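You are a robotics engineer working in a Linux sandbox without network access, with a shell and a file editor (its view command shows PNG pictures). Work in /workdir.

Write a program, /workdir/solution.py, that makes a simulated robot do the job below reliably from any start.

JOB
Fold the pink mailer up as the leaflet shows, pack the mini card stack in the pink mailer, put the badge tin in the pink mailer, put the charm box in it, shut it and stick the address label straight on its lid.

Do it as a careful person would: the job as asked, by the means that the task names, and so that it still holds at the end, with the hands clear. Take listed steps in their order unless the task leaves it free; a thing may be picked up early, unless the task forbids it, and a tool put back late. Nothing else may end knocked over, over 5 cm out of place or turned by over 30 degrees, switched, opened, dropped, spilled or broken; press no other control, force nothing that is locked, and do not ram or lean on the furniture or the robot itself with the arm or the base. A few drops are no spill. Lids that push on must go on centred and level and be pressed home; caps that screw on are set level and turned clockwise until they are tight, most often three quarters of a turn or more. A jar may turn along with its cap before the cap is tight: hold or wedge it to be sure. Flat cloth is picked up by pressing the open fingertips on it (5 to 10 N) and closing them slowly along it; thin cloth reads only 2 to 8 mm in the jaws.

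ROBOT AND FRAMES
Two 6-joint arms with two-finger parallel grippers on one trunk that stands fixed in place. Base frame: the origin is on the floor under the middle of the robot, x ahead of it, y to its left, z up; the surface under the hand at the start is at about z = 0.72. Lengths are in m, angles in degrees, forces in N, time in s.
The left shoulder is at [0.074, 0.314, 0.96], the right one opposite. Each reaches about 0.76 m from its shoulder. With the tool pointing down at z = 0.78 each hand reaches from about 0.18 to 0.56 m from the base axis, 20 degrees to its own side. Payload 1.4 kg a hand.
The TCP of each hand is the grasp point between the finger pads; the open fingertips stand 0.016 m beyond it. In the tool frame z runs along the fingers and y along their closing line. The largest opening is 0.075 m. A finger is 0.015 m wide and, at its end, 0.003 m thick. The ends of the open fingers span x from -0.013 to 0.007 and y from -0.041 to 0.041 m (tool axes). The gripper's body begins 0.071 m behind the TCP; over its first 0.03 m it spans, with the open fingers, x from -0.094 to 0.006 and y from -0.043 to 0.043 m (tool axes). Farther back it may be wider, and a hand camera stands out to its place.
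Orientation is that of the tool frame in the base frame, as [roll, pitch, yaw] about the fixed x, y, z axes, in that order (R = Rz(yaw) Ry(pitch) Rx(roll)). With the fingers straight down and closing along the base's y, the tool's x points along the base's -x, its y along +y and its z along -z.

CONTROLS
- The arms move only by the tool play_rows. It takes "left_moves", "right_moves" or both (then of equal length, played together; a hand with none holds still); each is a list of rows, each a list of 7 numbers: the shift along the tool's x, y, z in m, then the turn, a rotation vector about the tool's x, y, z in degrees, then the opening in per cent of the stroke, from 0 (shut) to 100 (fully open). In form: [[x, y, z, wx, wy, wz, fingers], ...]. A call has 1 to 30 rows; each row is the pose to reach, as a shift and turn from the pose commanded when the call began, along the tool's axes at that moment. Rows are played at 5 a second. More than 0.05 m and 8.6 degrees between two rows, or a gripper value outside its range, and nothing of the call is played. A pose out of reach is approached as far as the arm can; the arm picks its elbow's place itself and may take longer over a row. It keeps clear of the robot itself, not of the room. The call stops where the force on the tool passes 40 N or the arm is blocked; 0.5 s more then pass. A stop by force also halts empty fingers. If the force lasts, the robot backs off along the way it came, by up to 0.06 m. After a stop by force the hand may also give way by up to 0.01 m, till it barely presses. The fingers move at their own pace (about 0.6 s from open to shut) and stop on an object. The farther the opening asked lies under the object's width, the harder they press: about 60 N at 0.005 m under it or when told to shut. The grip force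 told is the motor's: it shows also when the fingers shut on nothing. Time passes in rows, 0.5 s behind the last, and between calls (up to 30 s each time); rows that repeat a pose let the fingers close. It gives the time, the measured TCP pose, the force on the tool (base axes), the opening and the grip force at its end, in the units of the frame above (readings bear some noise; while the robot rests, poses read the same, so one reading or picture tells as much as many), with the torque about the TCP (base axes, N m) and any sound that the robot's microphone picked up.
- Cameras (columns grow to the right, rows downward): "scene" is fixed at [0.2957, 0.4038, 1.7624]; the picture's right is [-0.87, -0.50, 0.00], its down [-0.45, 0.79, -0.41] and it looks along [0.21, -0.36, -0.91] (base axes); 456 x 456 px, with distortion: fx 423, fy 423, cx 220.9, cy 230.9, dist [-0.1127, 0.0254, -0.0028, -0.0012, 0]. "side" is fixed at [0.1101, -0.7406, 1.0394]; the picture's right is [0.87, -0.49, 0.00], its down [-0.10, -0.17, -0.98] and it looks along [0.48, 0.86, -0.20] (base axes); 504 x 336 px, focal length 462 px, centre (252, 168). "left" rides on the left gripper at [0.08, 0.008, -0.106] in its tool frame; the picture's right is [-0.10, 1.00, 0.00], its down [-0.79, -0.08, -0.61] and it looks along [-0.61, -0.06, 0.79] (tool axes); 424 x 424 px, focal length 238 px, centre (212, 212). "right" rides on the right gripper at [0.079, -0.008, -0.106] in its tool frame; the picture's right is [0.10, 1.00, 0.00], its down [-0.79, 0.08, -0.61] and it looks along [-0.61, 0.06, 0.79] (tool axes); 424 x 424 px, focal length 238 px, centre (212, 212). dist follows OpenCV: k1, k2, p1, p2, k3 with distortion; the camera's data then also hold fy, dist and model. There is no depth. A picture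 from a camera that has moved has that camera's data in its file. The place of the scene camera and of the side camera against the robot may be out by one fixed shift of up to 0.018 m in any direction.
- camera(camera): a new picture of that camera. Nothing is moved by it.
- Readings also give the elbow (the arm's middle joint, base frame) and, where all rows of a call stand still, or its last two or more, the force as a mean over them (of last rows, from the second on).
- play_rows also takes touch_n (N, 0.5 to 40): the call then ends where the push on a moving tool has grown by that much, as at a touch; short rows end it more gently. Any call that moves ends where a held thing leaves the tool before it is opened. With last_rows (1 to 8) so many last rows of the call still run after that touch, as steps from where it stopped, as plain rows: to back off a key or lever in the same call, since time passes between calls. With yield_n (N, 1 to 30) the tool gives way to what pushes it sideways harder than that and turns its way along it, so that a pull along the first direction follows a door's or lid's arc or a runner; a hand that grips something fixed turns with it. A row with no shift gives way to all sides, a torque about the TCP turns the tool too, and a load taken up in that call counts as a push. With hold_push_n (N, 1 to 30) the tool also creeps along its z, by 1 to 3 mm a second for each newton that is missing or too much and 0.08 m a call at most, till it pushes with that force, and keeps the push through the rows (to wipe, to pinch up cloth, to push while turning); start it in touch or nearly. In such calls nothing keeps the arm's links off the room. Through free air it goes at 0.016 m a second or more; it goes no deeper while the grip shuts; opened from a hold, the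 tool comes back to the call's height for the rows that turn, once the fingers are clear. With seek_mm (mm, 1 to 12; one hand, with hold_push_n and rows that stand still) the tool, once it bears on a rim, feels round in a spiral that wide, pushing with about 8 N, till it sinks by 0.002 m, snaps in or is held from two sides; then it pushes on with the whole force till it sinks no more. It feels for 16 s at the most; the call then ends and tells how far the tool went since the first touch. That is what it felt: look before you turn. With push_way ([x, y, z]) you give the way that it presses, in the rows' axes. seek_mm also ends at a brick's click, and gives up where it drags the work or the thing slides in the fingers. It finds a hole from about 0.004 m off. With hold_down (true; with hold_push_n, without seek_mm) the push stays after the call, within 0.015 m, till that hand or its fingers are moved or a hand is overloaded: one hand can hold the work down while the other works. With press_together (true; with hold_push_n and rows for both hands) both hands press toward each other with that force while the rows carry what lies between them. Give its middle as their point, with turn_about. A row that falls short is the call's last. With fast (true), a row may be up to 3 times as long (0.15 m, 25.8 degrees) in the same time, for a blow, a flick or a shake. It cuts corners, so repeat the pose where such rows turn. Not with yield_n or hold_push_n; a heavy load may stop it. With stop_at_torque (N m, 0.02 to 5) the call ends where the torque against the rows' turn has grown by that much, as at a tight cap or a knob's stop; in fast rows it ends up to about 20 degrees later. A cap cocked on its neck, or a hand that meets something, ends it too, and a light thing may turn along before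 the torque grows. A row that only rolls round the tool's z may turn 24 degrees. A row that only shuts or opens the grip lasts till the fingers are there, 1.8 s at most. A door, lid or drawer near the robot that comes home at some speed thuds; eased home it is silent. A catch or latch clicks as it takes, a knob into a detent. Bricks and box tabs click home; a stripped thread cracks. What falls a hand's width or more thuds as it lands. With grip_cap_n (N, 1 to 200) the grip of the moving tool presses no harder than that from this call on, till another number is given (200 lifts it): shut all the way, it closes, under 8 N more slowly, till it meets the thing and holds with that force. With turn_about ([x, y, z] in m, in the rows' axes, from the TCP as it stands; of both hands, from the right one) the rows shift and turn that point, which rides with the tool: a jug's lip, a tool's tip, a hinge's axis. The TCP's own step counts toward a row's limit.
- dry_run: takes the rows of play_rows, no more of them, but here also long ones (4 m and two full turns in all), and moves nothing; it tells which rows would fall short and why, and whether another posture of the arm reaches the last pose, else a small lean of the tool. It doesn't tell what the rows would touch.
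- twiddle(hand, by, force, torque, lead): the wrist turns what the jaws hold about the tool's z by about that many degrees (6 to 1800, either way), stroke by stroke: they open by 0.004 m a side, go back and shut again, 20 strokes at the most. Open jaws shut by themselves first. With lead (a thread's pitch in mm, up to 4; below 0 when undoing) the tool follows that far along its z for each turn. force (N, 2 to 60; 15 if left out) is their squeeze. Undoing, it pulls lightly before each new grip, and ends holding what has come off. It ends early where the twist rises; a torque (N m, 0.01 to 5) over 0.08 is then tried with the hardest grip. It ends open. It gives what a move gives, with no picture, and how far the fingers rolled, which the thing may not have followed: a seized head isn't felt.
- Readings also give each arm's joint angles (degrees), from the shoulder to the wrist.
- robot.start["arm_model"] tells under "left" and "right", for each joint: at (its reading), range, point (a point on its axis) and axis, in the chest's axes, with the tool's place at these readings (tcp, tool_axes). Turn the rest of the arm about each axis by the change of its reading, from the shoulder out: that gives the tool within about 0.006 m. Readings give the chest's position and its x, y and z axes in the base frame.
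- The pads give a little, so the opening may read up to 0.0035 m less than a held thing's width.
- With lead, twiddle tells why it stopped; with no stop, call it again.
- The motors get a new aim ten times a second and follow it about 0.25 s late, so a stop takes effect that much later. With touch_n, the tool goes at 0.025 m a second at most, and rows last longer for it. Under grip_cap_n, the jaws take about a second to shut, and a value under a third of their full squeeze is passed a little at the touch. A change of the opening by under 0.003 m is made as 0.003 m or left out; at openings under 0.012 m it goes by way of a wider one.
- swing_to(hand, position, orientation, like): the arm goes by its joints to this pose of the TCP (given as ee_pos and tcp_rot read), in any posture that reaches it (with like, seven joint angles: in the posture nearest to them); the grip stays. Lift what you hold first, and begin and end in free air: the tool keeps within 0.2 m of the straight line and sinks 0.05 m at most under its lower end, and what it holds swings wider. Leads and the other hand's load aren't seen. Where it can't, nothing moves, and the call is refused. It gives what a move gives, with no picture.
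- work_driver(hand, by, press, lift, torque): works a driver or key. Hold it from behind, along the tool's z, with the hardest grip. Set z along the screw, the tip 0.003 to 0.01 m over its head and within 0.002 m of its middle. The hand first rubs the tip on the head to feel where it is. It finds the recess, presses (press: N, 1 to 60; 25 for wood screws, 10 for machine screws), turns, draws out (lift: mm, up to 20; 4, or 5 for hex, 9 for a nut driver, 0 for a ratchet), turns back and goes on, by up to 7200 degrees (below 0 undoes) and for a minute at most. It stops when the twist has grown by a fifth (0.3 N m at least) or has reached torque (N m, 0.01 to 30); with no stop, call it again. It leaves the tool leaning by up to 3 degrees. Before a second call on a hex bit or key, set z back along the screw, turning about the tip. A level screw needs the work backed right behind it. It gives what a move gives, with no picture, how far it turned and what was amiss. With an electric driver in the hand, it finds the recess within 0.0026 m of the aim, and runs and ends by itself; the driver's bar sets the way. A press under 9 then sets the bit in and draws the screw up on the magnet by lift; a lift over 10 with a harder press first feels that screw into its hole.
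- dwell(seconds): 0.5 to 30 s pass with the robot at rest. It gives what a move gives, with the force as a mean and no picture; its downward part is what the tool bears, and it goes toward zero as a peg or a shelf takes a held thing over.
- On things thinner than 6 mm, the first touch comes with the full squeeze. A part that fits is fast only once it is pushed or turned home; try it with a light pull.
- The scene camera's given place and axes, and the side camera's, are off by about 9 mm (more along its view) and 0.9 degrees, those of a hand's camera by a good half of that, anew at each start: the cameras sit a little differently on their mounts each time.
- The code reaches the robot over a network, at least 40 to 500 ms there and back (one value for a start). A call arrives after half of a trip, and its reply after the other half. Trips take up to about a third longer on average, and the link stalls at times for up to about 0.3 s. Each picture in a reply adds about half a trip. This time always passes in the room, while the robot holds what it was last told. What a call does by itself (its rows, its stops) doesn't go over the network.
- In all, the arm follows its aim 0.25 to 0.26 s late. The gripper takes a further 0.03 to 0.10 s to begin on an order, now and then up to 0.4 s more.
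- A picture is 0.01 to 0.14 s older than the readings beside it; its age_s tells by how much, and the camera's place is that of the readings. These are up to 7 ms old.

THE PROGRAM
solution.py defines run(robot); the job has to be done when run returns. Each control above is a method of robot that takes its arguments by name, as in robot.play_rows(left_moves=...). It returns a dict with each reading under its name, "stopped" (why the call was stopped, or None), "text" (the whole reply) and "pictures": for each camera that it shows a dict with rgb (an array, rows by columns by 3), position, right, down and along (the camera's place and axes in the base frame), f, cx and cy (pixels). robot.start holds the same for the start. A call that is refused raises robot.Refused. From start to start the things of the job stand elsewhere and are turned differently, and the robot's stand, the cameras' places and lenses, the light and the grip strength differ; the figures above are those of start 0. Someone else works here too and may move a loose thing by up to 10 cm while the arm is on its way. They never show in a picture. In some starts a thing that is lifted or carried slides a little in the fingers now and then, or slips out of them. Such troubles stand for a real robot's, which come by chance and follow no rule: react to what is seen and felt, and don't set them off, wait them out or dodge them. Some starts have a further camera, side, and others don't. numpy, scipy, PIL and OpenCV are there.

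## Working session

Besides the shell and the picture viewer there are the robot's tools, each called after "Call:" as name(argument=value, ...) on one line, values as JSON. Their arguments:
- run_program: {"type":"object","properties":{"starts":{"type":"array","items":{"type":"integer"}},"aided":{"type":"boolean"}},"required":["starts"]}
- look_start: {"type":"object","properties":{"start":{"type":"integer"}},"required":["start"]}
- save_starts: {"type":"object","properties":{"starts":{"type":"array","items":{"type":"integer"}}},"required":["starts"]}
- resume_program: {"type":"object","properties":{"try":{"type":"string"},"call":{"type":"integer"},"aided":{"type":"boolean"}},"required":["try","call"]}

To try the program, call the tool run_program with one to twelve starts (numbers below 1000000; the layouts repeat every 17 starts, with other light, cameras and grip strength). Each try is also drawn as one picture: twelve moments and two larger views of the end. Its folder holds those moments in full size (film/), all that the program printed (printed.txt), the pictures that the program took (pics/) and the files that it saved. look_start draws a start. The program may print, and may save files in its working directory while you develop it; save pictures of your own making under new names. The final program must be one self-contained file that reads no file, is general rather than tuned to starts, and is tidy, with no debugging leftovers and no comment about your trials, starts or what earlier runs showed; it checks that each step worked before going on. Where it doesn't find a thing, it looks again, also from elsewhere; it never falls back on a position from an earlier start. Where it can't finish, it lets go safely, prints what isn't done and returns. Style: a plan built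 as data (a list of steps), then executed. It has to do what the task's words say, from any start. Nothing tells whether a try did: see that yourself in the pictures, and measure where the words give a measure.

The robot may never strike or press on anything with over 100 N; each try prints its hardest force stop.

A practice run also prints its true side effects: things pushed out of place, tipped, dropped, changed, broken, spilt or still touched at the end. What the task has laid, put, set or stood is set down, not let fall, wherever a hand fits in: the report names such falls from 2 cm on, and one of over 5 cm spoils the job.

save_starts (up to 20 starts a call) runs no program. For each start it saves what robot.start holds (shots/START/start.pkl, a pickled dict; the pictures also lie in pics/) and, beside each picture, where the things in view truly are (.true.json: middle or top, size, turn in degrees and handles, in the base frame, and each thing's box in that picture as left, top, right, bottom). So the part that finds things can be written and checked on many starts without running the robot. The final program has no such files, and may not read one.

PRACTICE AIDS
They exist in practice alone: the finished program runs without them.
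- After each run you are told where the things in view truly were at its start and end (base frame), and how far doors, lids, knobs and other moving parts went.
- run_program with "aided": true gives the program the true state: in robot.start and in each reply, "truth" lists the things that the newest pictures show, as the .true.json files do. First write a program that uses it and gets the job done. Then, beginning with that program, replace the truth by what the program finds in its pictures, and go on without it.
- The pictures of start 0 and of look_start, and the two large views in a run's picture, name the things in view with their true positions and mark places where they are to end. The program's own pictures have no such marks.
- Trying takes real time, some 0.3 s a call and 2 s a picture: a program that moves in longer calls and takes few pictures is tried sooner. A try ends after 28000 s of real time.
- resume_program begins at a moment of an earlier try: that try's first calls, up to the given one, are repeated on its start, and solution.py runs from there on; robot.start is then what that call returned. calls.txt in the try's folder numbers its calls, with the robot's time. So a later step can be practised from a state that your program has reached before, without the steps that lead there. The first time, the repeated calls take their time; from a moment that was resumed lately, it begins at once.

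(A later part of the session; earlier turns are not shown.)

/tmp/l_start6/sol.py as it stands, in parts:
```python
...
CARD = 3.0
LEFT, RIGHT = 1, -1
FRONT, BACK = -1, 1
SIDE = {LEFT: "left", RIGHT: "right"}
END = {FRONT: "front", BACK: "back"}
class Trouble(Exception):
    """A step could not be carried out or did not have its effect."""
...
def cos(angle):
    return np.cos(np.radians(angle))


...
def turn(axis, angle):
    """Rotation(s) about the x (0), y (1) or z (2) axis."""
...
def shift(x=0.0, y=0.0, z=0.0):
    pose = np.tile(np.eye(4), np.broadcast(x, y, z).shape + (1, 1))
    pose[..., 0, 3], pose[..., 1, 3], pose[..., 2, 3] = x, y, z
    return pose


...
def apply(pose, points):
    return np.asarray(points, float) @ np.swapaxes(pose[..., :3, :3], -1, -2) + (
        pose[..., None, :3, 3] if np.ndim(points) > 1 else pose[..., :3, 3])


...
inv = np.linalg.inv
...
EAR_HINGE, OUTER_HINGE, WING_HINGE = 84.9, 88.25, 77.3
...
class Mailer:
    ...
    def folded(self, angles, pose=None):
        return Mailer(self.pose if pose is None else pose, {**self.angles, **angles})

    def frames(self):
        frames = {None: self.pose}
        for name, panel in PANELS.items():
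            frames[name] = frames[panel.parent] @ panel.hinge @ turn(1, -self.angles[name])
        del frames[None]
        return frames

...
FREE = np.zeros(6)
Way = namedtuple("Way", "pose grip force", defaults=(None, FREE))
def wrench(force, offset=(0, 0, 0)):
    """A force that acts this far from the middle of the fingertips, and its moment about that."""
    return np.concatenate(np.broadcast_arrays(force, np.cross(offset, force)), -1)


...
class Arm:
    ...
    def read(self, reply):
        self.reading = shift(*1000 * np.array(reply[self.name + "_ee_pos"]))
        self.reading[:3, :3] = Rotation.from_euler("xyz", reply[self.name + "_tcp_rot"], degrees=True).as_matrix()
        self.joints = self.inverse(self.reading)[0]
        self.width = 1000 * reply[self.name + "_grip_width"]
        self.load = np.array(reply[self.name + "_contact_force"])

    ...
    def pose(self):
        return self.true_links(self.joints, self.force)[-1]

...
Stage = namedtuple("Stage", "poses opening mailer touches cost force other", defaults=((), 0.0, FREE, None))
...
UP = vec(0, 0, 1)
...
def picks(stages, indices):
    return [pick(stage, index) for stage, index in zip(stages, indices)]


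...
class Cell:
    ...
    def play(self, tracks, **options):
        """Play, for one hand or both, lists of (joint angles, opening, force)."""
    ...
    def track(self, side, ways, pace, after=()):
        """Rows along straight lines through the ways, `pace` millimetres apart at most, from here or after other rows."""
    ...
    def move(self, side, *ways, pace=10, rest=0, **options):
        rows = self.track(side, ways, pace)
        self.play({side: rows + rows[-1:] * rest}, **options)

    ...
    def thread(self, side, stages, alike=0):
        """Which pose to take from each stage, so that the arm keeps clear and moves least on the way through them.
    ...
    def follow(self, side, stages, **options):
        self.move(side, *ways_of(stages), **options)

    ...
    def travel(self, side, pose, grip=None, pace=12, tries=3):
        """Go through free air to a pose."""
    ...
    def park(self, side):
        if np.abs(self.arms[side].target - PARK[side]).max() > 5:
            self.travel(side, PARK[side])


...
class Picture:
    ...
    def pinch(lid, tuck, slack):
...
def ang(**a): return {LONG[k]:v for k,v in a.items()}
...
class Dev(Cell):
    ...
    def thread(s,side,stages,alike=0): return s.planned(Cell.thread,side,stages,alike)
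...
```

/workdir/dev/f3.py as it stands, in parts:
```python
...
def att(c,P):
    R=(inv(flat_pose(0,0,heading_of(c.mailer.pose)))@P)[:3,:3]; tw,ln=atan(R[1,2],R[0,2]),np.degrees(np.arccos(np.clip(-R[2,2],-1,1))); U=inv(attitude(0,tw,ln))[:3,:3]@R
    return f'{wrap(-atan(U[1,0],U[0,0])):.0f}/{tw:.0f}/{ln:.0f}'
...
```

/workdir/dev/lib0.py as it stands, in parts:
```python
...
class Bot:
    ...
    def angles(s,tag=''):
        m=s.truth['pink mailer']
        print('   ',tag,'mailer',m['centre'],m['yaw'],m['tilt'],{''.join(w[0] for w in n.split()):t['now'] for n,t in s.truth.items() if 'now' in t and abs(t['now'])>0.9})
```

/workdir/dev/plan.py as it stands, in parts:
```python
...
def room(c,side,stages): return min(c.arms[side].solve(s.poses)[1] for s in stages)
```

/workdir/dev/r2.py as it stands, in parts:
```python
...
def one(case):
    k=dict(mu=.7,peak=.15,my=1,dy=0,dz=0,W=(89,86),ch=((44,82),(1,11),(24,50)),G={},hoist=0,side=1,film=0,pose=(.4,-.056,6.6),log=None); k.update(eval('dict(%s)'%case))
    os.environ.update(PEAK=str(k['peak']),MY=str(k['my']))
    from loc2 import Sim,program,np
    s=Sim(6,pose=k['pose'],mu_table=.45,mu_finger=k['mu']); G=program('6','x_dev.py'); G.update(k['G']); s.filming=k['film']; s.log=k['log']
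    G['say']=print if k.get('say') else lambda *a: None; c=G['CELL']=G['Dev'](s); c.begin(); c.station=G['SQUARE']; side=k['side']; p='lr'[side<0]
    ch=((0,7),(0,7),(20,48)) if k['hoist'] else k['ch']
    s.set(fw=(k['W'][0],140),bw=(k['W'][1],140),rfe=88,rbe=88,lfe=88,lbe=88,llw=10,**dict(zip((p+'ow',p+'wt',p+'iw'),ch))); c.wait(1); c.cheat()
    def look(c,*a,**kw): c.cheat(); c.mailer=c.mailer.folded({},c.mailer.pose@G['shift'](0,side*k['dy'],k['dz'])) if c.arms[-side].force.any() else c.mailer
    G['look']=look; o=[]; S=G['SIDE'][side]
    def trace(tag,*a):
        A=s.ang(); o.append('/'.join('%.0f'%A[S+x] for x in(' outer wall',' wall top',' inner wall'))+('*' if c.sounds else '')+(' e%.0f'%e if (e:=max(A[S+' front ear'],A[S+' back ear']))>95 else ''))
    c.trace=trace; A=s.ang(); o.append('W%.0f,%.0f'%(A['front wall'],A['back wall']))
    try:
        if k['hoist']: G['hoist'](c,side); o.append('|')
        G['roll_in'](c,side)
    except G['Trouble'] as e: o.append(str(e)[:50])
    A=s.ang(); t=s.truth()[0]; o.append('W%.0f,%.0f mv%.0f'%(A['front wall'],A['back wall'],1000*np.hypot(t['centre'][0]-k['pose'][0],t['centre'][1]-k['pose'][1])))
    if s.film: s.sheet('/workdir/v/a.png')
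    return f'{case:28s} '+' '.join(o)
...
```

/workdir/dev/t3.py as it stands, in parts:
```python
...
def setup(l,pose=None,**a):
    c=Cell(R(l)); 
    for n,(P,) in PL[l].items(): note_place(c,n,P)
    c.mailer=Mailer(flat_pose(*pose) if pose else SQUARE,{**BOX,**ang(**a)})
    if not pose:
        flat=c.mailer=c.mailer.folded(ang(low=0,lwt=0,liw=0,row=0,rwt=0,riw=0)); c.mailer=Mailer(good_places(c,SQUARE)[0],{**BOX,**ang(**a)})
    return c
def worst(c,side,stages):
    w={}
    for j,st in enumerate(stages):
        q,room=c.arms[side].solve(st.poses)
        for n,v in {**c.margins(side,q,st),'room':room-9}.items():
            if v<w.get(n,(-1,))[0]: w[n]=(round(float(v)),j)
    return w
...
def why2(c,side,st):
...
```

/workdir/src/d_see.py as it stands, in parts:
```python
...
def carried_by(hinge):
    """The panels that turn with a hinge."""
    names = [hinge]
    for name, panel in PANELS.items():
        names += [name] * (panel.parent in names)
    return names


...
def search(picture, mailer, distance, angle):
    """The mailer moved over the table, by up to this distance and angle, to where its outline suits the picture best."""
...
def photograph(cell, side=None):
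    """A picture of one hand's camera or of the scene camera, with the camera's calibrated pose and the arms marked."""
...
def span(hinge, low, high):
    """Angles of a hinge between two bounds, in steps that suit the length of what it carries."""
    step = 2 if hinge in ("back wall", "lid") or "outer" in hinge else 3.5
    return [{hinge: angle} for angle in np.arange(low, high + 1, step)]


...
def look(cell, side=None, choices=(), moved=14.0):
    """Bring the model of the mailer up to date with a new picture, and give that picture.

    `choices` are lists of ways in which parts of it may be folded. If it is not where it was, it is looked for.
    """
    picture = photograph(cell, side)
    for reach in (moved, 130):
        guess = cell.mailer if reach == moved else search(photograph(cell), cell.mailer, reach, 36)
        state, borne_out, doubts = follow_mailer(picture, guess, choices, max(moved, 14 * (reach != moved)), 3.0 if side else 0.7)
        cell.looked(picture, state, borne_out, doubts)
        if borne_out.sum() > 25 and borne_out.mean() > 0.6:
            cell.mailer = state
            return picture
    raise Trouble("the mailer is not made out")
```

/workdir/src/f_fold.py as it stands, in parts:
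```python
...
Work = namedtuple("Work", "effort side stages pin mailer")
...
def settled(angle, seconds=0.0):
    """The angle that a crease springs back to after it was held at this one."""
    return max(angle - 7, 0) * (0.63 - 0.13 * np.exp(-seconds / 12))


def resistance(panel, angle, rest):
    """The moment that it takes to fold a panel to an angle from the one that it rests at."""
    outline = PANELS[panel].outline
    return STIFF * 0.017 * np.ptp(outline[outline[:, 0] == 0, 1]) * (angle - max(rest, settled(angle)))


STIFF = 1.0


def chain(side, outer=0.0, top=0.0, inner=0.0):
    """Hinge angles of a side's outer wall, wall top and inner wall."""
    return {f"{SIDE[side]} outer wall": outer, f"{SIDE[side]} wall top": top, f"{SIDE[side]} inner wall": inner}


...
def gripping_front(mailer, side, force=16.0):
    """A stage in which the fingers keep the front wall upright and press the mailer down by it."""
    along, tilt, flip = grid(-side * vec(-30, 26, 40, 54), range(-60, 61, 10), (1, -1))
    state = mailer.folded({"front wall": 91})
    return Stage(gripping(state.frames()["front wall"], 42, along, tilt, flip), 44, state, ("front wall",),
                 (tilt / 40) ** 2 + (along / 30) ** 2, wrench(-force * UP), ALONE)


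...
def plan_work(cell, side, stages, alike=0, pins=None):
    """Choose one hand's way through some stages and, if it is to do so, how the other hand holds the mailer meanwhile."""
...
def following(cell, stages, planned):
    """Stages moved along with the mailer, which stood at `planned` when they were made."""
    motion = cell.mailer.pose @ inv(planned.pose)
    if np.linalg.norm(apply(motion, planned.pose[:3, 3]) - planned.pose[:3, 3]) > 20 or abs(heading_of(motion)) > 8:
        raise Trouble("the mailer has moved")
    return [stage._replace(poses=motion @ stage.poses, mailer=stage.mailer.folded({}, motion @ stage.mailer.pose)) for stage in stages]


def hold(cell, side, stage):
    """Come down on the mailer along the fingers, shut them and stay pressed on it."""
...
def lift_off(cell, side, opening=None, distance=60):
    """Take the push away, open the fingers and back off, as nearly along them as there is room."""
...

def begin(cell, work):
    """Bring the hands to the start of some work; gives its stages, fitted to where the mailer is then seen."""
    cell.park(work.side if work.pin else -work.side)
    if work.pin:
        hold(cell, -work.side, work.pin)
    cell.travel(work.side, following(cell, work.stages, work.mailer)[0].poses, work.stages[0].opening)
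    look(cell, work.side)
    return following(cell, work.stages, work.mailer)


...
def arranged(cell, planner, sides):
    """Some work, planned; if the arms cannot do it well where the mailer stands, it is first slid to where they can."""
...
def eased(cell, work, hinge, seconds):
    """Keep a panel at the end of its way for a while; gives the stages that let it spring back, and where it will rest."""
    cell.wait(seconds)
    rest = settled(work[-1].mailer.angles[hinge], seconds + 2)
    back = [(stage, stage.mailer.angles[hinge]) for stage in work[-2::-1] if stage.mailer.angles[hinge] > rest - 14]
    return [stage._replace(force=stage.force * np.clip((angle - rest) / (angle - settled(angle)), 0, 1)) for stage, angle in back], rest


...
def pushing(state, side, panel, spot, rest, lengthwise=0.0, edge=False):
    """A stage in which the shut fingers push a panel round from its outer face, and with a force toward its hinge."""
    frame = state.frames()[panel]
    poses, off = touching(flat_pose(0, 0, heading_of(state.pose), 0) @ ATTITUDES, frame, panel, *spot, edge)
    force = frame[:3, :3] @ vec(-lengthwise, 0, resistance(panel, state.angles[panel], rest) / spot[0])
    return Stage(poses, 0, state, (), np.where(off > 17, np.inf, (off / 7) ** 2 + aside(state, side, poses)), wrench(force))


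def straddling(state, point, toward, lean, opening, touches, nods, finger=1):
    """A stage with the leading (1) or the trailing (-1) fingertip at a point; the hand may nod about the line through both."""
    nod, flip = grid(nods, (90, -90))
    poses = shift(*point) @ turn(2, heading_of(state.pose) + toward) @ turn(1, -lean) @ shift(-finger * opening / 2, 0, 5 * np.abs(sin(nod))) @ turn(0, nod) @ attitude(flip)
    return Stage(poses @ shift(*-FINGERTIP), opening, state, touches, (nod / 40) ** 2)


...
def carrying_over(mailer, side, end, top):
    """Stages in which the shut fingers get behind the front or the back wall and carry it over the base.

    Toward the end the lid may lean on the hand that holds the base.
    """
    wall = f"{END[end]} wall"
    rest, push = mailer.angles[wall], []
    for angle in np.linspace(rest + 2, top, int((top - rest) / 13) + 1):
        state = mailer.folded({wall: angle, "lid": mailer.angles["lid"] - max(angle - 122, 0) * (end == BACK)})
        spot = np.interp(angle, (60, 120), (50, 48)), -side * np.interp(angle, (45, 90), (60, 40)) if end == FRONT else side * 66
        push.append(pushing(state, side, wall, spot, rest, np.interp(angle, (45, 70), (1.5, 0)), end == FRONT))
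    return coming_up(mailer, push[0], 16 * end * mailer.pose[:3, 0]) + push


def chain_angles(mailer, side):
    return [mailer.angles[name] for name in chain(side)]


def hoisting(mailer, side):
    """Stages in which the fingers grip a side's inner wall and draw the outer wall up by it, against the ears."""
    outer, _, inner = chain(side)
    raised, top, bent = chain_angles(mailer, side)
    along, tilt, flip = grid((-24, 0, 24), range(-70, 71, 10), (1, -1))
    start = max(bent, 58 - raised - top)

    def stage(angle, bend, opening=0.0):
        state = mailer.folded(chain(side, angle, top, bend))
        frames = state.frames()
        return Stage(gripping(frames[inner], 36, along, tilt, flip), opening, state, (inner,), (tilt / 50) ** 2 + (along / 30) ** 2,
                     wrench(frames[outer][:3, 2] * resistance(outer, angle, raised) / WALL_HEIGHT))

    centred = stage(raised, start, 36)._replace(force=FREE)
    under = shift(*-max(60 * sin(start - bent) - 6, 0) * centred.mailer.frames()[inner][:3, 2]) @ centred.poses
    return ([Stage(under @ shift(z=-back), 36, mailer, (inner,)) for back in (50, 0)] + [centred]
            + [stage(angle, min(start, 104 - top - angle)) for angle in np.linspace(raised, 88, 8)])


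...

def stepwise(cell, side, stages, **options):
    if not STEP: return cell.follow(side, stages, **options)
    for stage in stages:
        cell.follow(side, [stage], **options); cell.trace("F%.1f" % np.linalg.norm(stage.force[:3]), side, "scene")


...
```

```bash
cd /workdir; cp src/f_fold.py dev/f_fold_050.py; python3 - <<'E'
p='src/f_fold.py'; s=open(p).read()
def rep(a,b):
    global s
    assert s.count(a)==1,(s.count(a),a)
    s=s.replace(a,b)
rep('''    return STIFF * 0.017 * np.ptp(outline[outline[:, 0] == 0, 1]) * (angle - max(rest, settled(angle)))


STIFF = 1.0
''','''    return np.ptp(outline[outline[:, 0] == 0, 1]) * np.clip((angle - rest) / (0.6 * rest + 10), 0, 1.05)
''')
a=s.index('def hoisting'); b=s.index('def stepwise')
s=s[:a]+'''def raising(mailer, side):
    """Stages in which the shut fingers get under a side's flat walls, while the mailer is lifted, and push them up."""
    outer, _, inner = chain(side)
    push = []
    for angle in np.linspace(20, 86, 6):
        state = mailer.folded({outer: angle})
        force = wrench(state.frames()[outer][:3, 2] * resistance(outer, angle, 0) / 112)
        push.append(pushing(state, side, inner, (42, side * 22), 0)._replace(force=force))
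    lifted = mailer.folded({}, shift(z=LIFT) @ mailer.pose)
    return [Stage(push[0].poses @ shift(z=-60), 0, mailer), Stage(push[0].poses, 0, lifted)] + push


def raise_side(cell, side):
    outer, _, inner = chain(side)
    work, holder = on_side(cell, side, raising, 2), cell.arms[-side]
    down, wall = Way(holder.target, None, holder.force), cell.mailer.frames()["front wall"]
    cell.move(-side, Way(None), Way(shift(z=LIFT) @ wall @ turn(1, 12) @ inv(wall) @ down.pose), pace=8)
    cell.trace("lifted", -side, SIDE[side])
    cell.follow(side, work[:2], pace=9)
    cell.trace("under", side, "scene")
    rows = cell.track(-side, [Way(shift(z=10) @ down.pose)], 8)
    cell.play({-side: rows + cell.track(-side, [Way(down.pose), down], 4, rows)})
    cell.trace("down", -side, "scene")
    cell.follow(side, work[2:], pace=9)
    cell.trace("up", side, "scene")
    back, rest = eased(cell, work[2:], outer, 4)
    cell.follow(side, back, pace=12)
    cell.mailer = cell.mailer.folded({outer: rest})
    lift_off(cell, side)
    look(cell, side, [span(outer, 0, 70)])
    if cell.mailer.angles[outer] < 25:
        raise Trouble(f"the {outer} has not come up")


LIFT = 60.0
ROLL = ((10, 9, 28, 35, 14, 3, 0.5), (35, 9, 28, 35, 12, 3, 2), (60, 9, 27, 33, 6, 2.5, 3.5), (85, 9, 25, 28, 0, 2, 4.5),
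        (102, 16, 24, 22, 0, 2, 5), (106, 38, 28, 14, 0, 1, 4), (103, 62, 35, 5, 0, 1, 3), (97, 83, 40, 0, 0, 0, 2))


def rolling(mailer, side):
    """Stages in which one finger pushes a side's inner wall over the ears, the other gets behind the outer wall, and both pinch.

    The finger pushes near the wall top, so that this is folded first, and then slides toward the free edge.
    """
    outer, _, inner = chain(side)
    raised, tipped, bent = chain_angles(mailer, side)
    touches = carried_by(outer) + [f"{SIDE[side]} {end} ear" for end in END.values()]

    def stage(top, bend, out, lean, slack, inward, down, angle=90):
        state = mailer.folded(chain(side, angle, max(top, tipped), max(bend, bent)))
        point = state.point(inner, out, side * 16, -CARD / 2)
        behind = (OUTER_HINGE + CARD / 2 - side * apply(inv(mailer.pose), point)[1]) / cos(lean) + slack
        poses = straddling(state, point, -side * 90, lean, max(behind, 12 if angle < 90 else 0), touches, range(-52, 53, 4))
        return poses._replace(force=wrench(-side * inward * mailer.pose[:3, 1] - down * UP))

    push = [stage(0, 0, np.interp(angle + tipped + bent, (40, 85), (50, 28)), 38, 14, 1.5 * share, 0, angle)
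            for share in (0, 0.35, 0.7, 1) for angle in [raised + share * (89 - raised)]]
    clear = shift(*-16 * mailer.frames()[inner][:3, 2]) @ push[0].poses
    return [Stage(clear @ shift(z=-back), push[0].opening, mailer) for back in (50, 0)] + push + [stage(*values) for values in ROLL]


def on_side(cell, side, stages, alike):
    """Begin some work on one side of the mailer, with the other hand on the front wall; that may be there already."""
    def planner(side):
        pin = gripping_front(cell.mailer, side)
        return plan_work(cell, side, stages(pin.mailer, side), alike, pin)

    if cell.arms[-side].force.any():
        with suppress(Trouble):
            work = stages(cell.mailer, side)
            work = picks(work, cell.thread(side, work, alike))
            return reach(cell, Work(cell.effort, side, work, None, cell.mailer))
        lift_off(cell, -side, 34)
    return begin(cell, arranged(cell, planner, [side]))


def straightening(mailer, side):
    return carrying_over(mailer, side, BACK, 95)


def straighten_back(cell, side):
    """Push the back wall upright: while it leans, its ears stand too high for the wall tops."""
    cell.mailer = cell.mailer.folded({"back wall": min(cell.mailer.angles["back wall"], 82)})
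    work = on_side(cell, side, straightening, 2)
    cell.follow(side, work[:2], pace=9)
    cell.follow(side, work[2:], pace=6, rest=3)
    cell.trace("upright", side, "scene")
    cell.follow(side, [stage._replace(force=FREE) for stage in work[-2::-1]], pace=9)
    cell.mailer = cell.mailer.folded({"back wall": 86})


def roll_in(cell, side):
    work = on_side(cell, side, rolling, 2)
    cell.sounds = []
    cell.follow(side, work[:2], pace=9)
    cell.trace("in", side, SIDE[side])
    cell.follow(side, work[2:6], pace=8)
    cell.trace("roll", side, "scene")
    for stage in work[6:]:
        cell.follow(side, [stage], pace=4, grip_cap_n=200)
        cell.trace("roll", side, "scene")
    for squeeze in (15, 60):
        if not cell.sounds:
            cell.move(side, Way(None, 0, work[-1].force), rest=5, grip_cap_n=squeeze)
            cell.trace("pinch", side, "scene")
    cell.mailer = work[-1].mailer
    cell.move(side, Way(None), Way(None, 26), rest=1, grip_cap_n=200)
    cell.trace("open", side, SIDE[side])
    lift_off(cell, side)
    lift_off(cell, -side, 34)
    if not cell.sounds:
        raise Trouble(f"the {SIDE[side]} wall has not clicked home")


'''+s[b:]
rep('''def begin(cell, work):
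    """Bring the hands to the start of some work; gives its stages, fitted to where the mailer is then seen."""
    cell.park(work.side if work.pin else -work.side)
    if work.pin:
        hold(cell, -work.side, work.pin)
    cell.travel(work.side, following(cell, work.stages, work.mailer)[0].poses, work.stages[0].opening)
    look(cell, work.side)
    return following(cell, work.stages, work.mailer)
''','''def reach(cell, work):
    """Bring a hand to the start of its work; gives the stages, fitted to where the mailer is then seen."""
    cell.travel(work.side, following(cell, work.stages, work.mailer)[0].poses, work.stages[0].opening)
    look(cell, work.side)
    return following(cell, work.stages, work.mailer)


def begin(cell, work):
    """Like `reach`, after the other hand has taken hold of the mailer or has made room."""
    cell.park(work.side if work.pin else -work.side)
    if work.pin:
        hold(cell, -work.side, work.pin)
    return reach(cell, work)
''')
rep('''    for angle in np.linspace(rest + 2, top, int((top - rest) / 13) + 1):''','''    for angle in np.linspace(rest + 2, top, max(int((top - rest) / 13) + 1, 2)):''')
open(p,'w').write(s)
p='src/d_see.py'; s=open(p).read()
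s=s.replace("for reach in (moved, 130):","for far in (moved, 130):").replace("cell.mailer if reach == moved else search(photograph(cell), cell.mailer, reach, 36)","cell.mailer if far == moved else search(photograph(cell), cell.mailer, far, 36)").replace("14 * (reach != moved)","14 * (far != moved)")
open(p,'w').write(s)
p='dev/r2.py'; s=open(p).read()
rep("ch=((44,82),(1,11),(24,50))","ch=((44,82),(0,7),(0,7))")
rep("((0,7),(0,7),(20,48))","((0,7),(0,7),(0,7))")
rep("G['hoist'](c,side); o.append('|')","G['raise_side'](c,side); o.append('|'); G['straighten_back'](c,side); o.append('W%.0f'%s.ang()['back wall'])")
open(p,'w').write(s)
E
grep -n "reach\b" src/f_fold.py | head -20; time python3 dev/r2.py "" "hoist=1,film=1.5" "W=(74,82)" "W=(74,78)" 2>&1 | grep -v "sim #" | cut -c1-250
```

```text
179:def reach(cell, work):
187:    """Like `reach`, after the other hand has taken hold of the mailer or has made room."""
191:    return reach(cell, work)
328:    reach, start = PANELS[panel].outline[:, 0].max(), mailer.angles[panel]
331:    behind = min(OPEN - reach - 1, 16)
334:        angle = start + max(tilt, 0) * (1 + behind / reach) * gripped
335:        width = reach * cos(angle - tilt) + behind * cos(tilt) - 3 if gripped else OPEN
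339:        return Stage(poses, reach * cos(start) - 7 if gripped else OPEN, mailer.folded({panel: angle}), (panel, PANELS[panel].parent),
569:            return reach(cell, Work(cell.effort, side, work, None, cell.mailer))
                             W88,86 41/-0/-0 89/4/3 90/14/10 90/32/12 90/45/12 91/51/11 91/58/10 91/67/10 91/73/15 90/76/17 90/79/10 90/81/9 90/81/6 the left wall has not clicked home W90,81 mv1
hoist=1,film=1.5             W88,86 the arms cannot get at the work W88,86 mv0
W=(74,82)                    W73,81 41/-0/-0 89/4/4 90/13/10 90/32/13 90/45/12 91/51/12 91/58/12 91/66/15 e96 90/69/28 e97 90/70/58 e98 90/71/57 e98 90/70/62 e98 90/61/42 the left wall has not clicked home W74,75 mv3
W=(74,78)                    W73,77 41/-0/-0 89/4/4 90/14/10 90/26/20 90/39/18 91/45/18 91/52/18 91/61/17 90/69/21 90/72/25 e95 90/74/15 e96 90/76/13 e97 90/76/10 e98 the left wall has not clicked home W74,69 mv3
real	0m18.608s
user	0m34.839s
sys	0m0.070s
```

```bash
cd /workdir; python3 dev/r2.py "log=(19,40,1),film=1" 2>&1 | sed -E 's/\[[^]]*\] [0-9]+ [0-9.]+ //; s/llw=[0-9]+ //; s/r[fb]e=[0-9]+ //g; s/table:(base|row)=[0-9]+ //g; s/fw:rf[-_0-9]+=[0-9]+//g' | cut -c1-170
```

```text
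log=(19,40,1),film=1         W88,86 41/-0/-0 89/4/3 90/14/10 90/32/12 90/45/12 91/51/11 91/58/10 91/67/10 91/73/15 90/76/17 90/79/10 90/81/9 90/81/6 the left wall has not
  t19.0 fw=91 bw=81 lfe=86 lbe=84 low=41    
  t20.0 fw=91 bw=81 lfe=87 lbe=83 low=51    
  t21.0 fw=91 bw=81 lfe=88 lbe=84 low=66    
  t22.0 fw=91 bw=81 lfe=89 lbe=88 low=85 lwt=4 liw=3     liw:lf-1_0=1
  t23.0 fw=91 bw=81 lfe=90 lbe=90 low=90 lwt=7 liw=6     liw:lf-1_0=2
  t24.0 fw=91 bw=80 lfe=90 lbe=90 low=90 lwt=15 liw=10     low:lfe=2 liw:lf-1_0=2
  t25.0 fw=91 bw=80 lfe=90 lbe=90 low=90 lwt=32 liw=12     low:lfe=1 liw:lf-1_0=2
  t26.0 fw=91 bw=80 lfe=90 lbe=90 low=90 lwt=43 liw=12     liw:lf-1_0=2
  t27.0 fw=91 bw=80 lfe=90 lbe=90 low=90 lwt=46 liw=11     low:lfe=10 low:lbe=1 lwt:lf1_0=17 liw:lf-1_0=2
  t28.0 fw=91 bw=80 lfe=90 lbe=91 low=91 lwt=51 liw=11     low:lfe=16 lwt:lf1_0=29 liw:lf-1_0=2
  t29.0 fw=91 bw=80 lfe=90 lbe=91 low=91 lwt=57 liw=10     low:lfe=17 lwt:lbe=3 lwt:lf1_0=33 liw:lf-1_0=3
  t30.0 fw=91 bw=80 lfe=90 lbe=92 low=91 lwt=64 liw=9     low:lfe=14 lwt:lbe=7 lwt:lf1_0=29 liw:lf-1_0=3
  t31.0 fw=91 bw=81 lfe=90 lbe=92 low=91 lwt=70 liw=9 fw:lwt=4    low:lfe=13 rfe:rf1_1=2 lwt:lbe=18 lwt:lf1_0=28 liw:lf-1_0=5
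  t32.0 fw=91 bw=81 lfe=90 lbe=93 low=91 lwt=73 liw=15 fw:lwt=4     low:lfe=10 rfe:rf1_1=5 lwt:lbe=32 lwt:lf1_0=24 liw:lf-1_0=7
  t33.0 fw=91 bw=81 lfe=90 lbe=93 low=90 lwt=76 liw=17 fw:lwt=4    low:lfe=7 rfe:rf1_1=6 lwt:lbe=56 lwt:lf1_0=17 liw:lf-1_0=12
  t34.0 fw=91 bw=81 lfe=90 lbe=94 low=90 lwt=78 liw=11 fw:lwt=5     low:lfe=6 rfe:rf1_1=8 lwt:lbe=52 lwt:lf1_0=6 liw:lf1_0=10 liw:lf-1_0=10
  t35.0 fw=91 bw=81 lfe=90 lbe=94 low=90 lwt=79 liw=10 fw:lwt=3    low:lfe=7 rfe:rf1_1=9 lwt:lbe=40 lwt:lf1_0=7 liw:lf1_0=10 liw:lf-1_0=9
  t36.0 fw=91 bw=81 lfe=90 lbe=94 low=90 lwt=80 liw=9 fw:lwt=4    low:lfe=7 rfe:rf1_1=10 lwt:lbe=38 lwt:lf1_0=2 liw:lf1_0=15 liw:lf-1_0=9
  t37.0 fw=91 bw=82 lfe=90 lbe=95 low=90 lwt=81 liw=9 fw:lwt=4    low:lfe=6 rfe:rf1_1=10 lwt:lbe=35 liw:lf1_0=20 liw:lf-1_0=6
  t38.0 fw=91 bw=82 lfe=90 lbe=95 low=90 lwt=81 liw=6 fw:lwt=4    low:lfe=3 rfe:rf1_1=12 lwt:lbe=18 lwt:lf1_0=11 liw:lf1_0=11
  t39.0 fw=91 bw=82 lfe=90 lbe=93 low=90 lwt=77 liw=9     rfe:rf1_1=11 liw:lf1_0=3 liw:lf-1_0=1
```

```bash
cd /workdir; python3 - <<'E'
p='src/f_fold.py'; s=open(p).read()
a=s.index('ROLL = (('); b=s.index('def rolling')
s=s[:a]+'''ROLL = ((10, 9, 28, 36, 28, 2.5, 0.5), (35, 9, 28, 36, 28, 2, 2), (60, 9, 27, 35, 16, 1.5, 3), (85, 9, 25, 28, 0, 1.5, 4),
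        (102, 16, 24, 22, 0, 1.5, 5), (106, 38, 28, 14, 0, 1, 4), (103, 62, 35, 5, 0, 1, 3), (97, 83, 40, 0, 0, 0, 2))


'''+s[b:]
s=s.replace("(50, 28)), 38, 14, 1.5 * share, 0, angle)","(50, 28)), 38, 28, 1.5 * share, 0, angle)")
open(p,'w').write(s)
E
cat > dev/t1.py <<'E'
from t3 import *
for side,pose in ((LEFT,(400,-56,6.6)),(RIGHT,(400,20,6.6))):
    c=setup(6,pose,low=0,lwt=0,liw=0,row=0,rwt=0,riw=0); pin=gripping_front(c.mailer,side)
    st=raising(pin.mailer,side)
    print([int(np.isfinite(s.cost).sum()) for s in st[2:]])
    try: w=plan_work(c,side,st,2,pin); print(side,pose,w.effort,worst(c,side,w.stages),[att(c,s.poses) for s in w.stages],att(c,w.pin.poses))
    except Trouble as e: print(side,pose,e,why2(c,side,st))
E
python3 dev/r2.py "" "W=(74,82)"  2>&1 | grep -v "sim #" | cut -c1-250; cd dev; python3 t1.py
```

```text
                             W88,86 41/-0/-0 89/4/4 90/13/10 90/31/13 90/52/12 90/69/26 90/71/50 89/73/73 89/78/86 89/81/98* 89/82/90* W91,82 mv5
W=(74,82)                    W73,81 41/-0/-0 89/4/4 90/13/10 90/31/13 90/52/13 90/66/30 e96 90/68/53 e97 90/67/78 89/64/97 89/63/112 89/59/113 90/59/119 89/58/101 the left wall has not clicked home W74,75 mv3
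[300, 409, 553, 714, 868, 1024]
1 (400, -56, 6.6) no clear way for the right hand 
[300, 409, 553, 714, 868, 1024]
-1 (400, 20, 6.6) no clear way for the left hand 
```

```bash
cd /workdir && wc src/*.py && cat src/f_fold.py
```

```text
   205    936   7224 src/a_geom.py
   151   1162   8536 src/b_arm.py
   271   1723  14689 src/c_cell.py
   361   2601  21150 src/d_see.py
    90    648   5093 src/e_things.py
   659   4331  34040 src/f_fold.py
   220   1475  11968 src/g_pack.py
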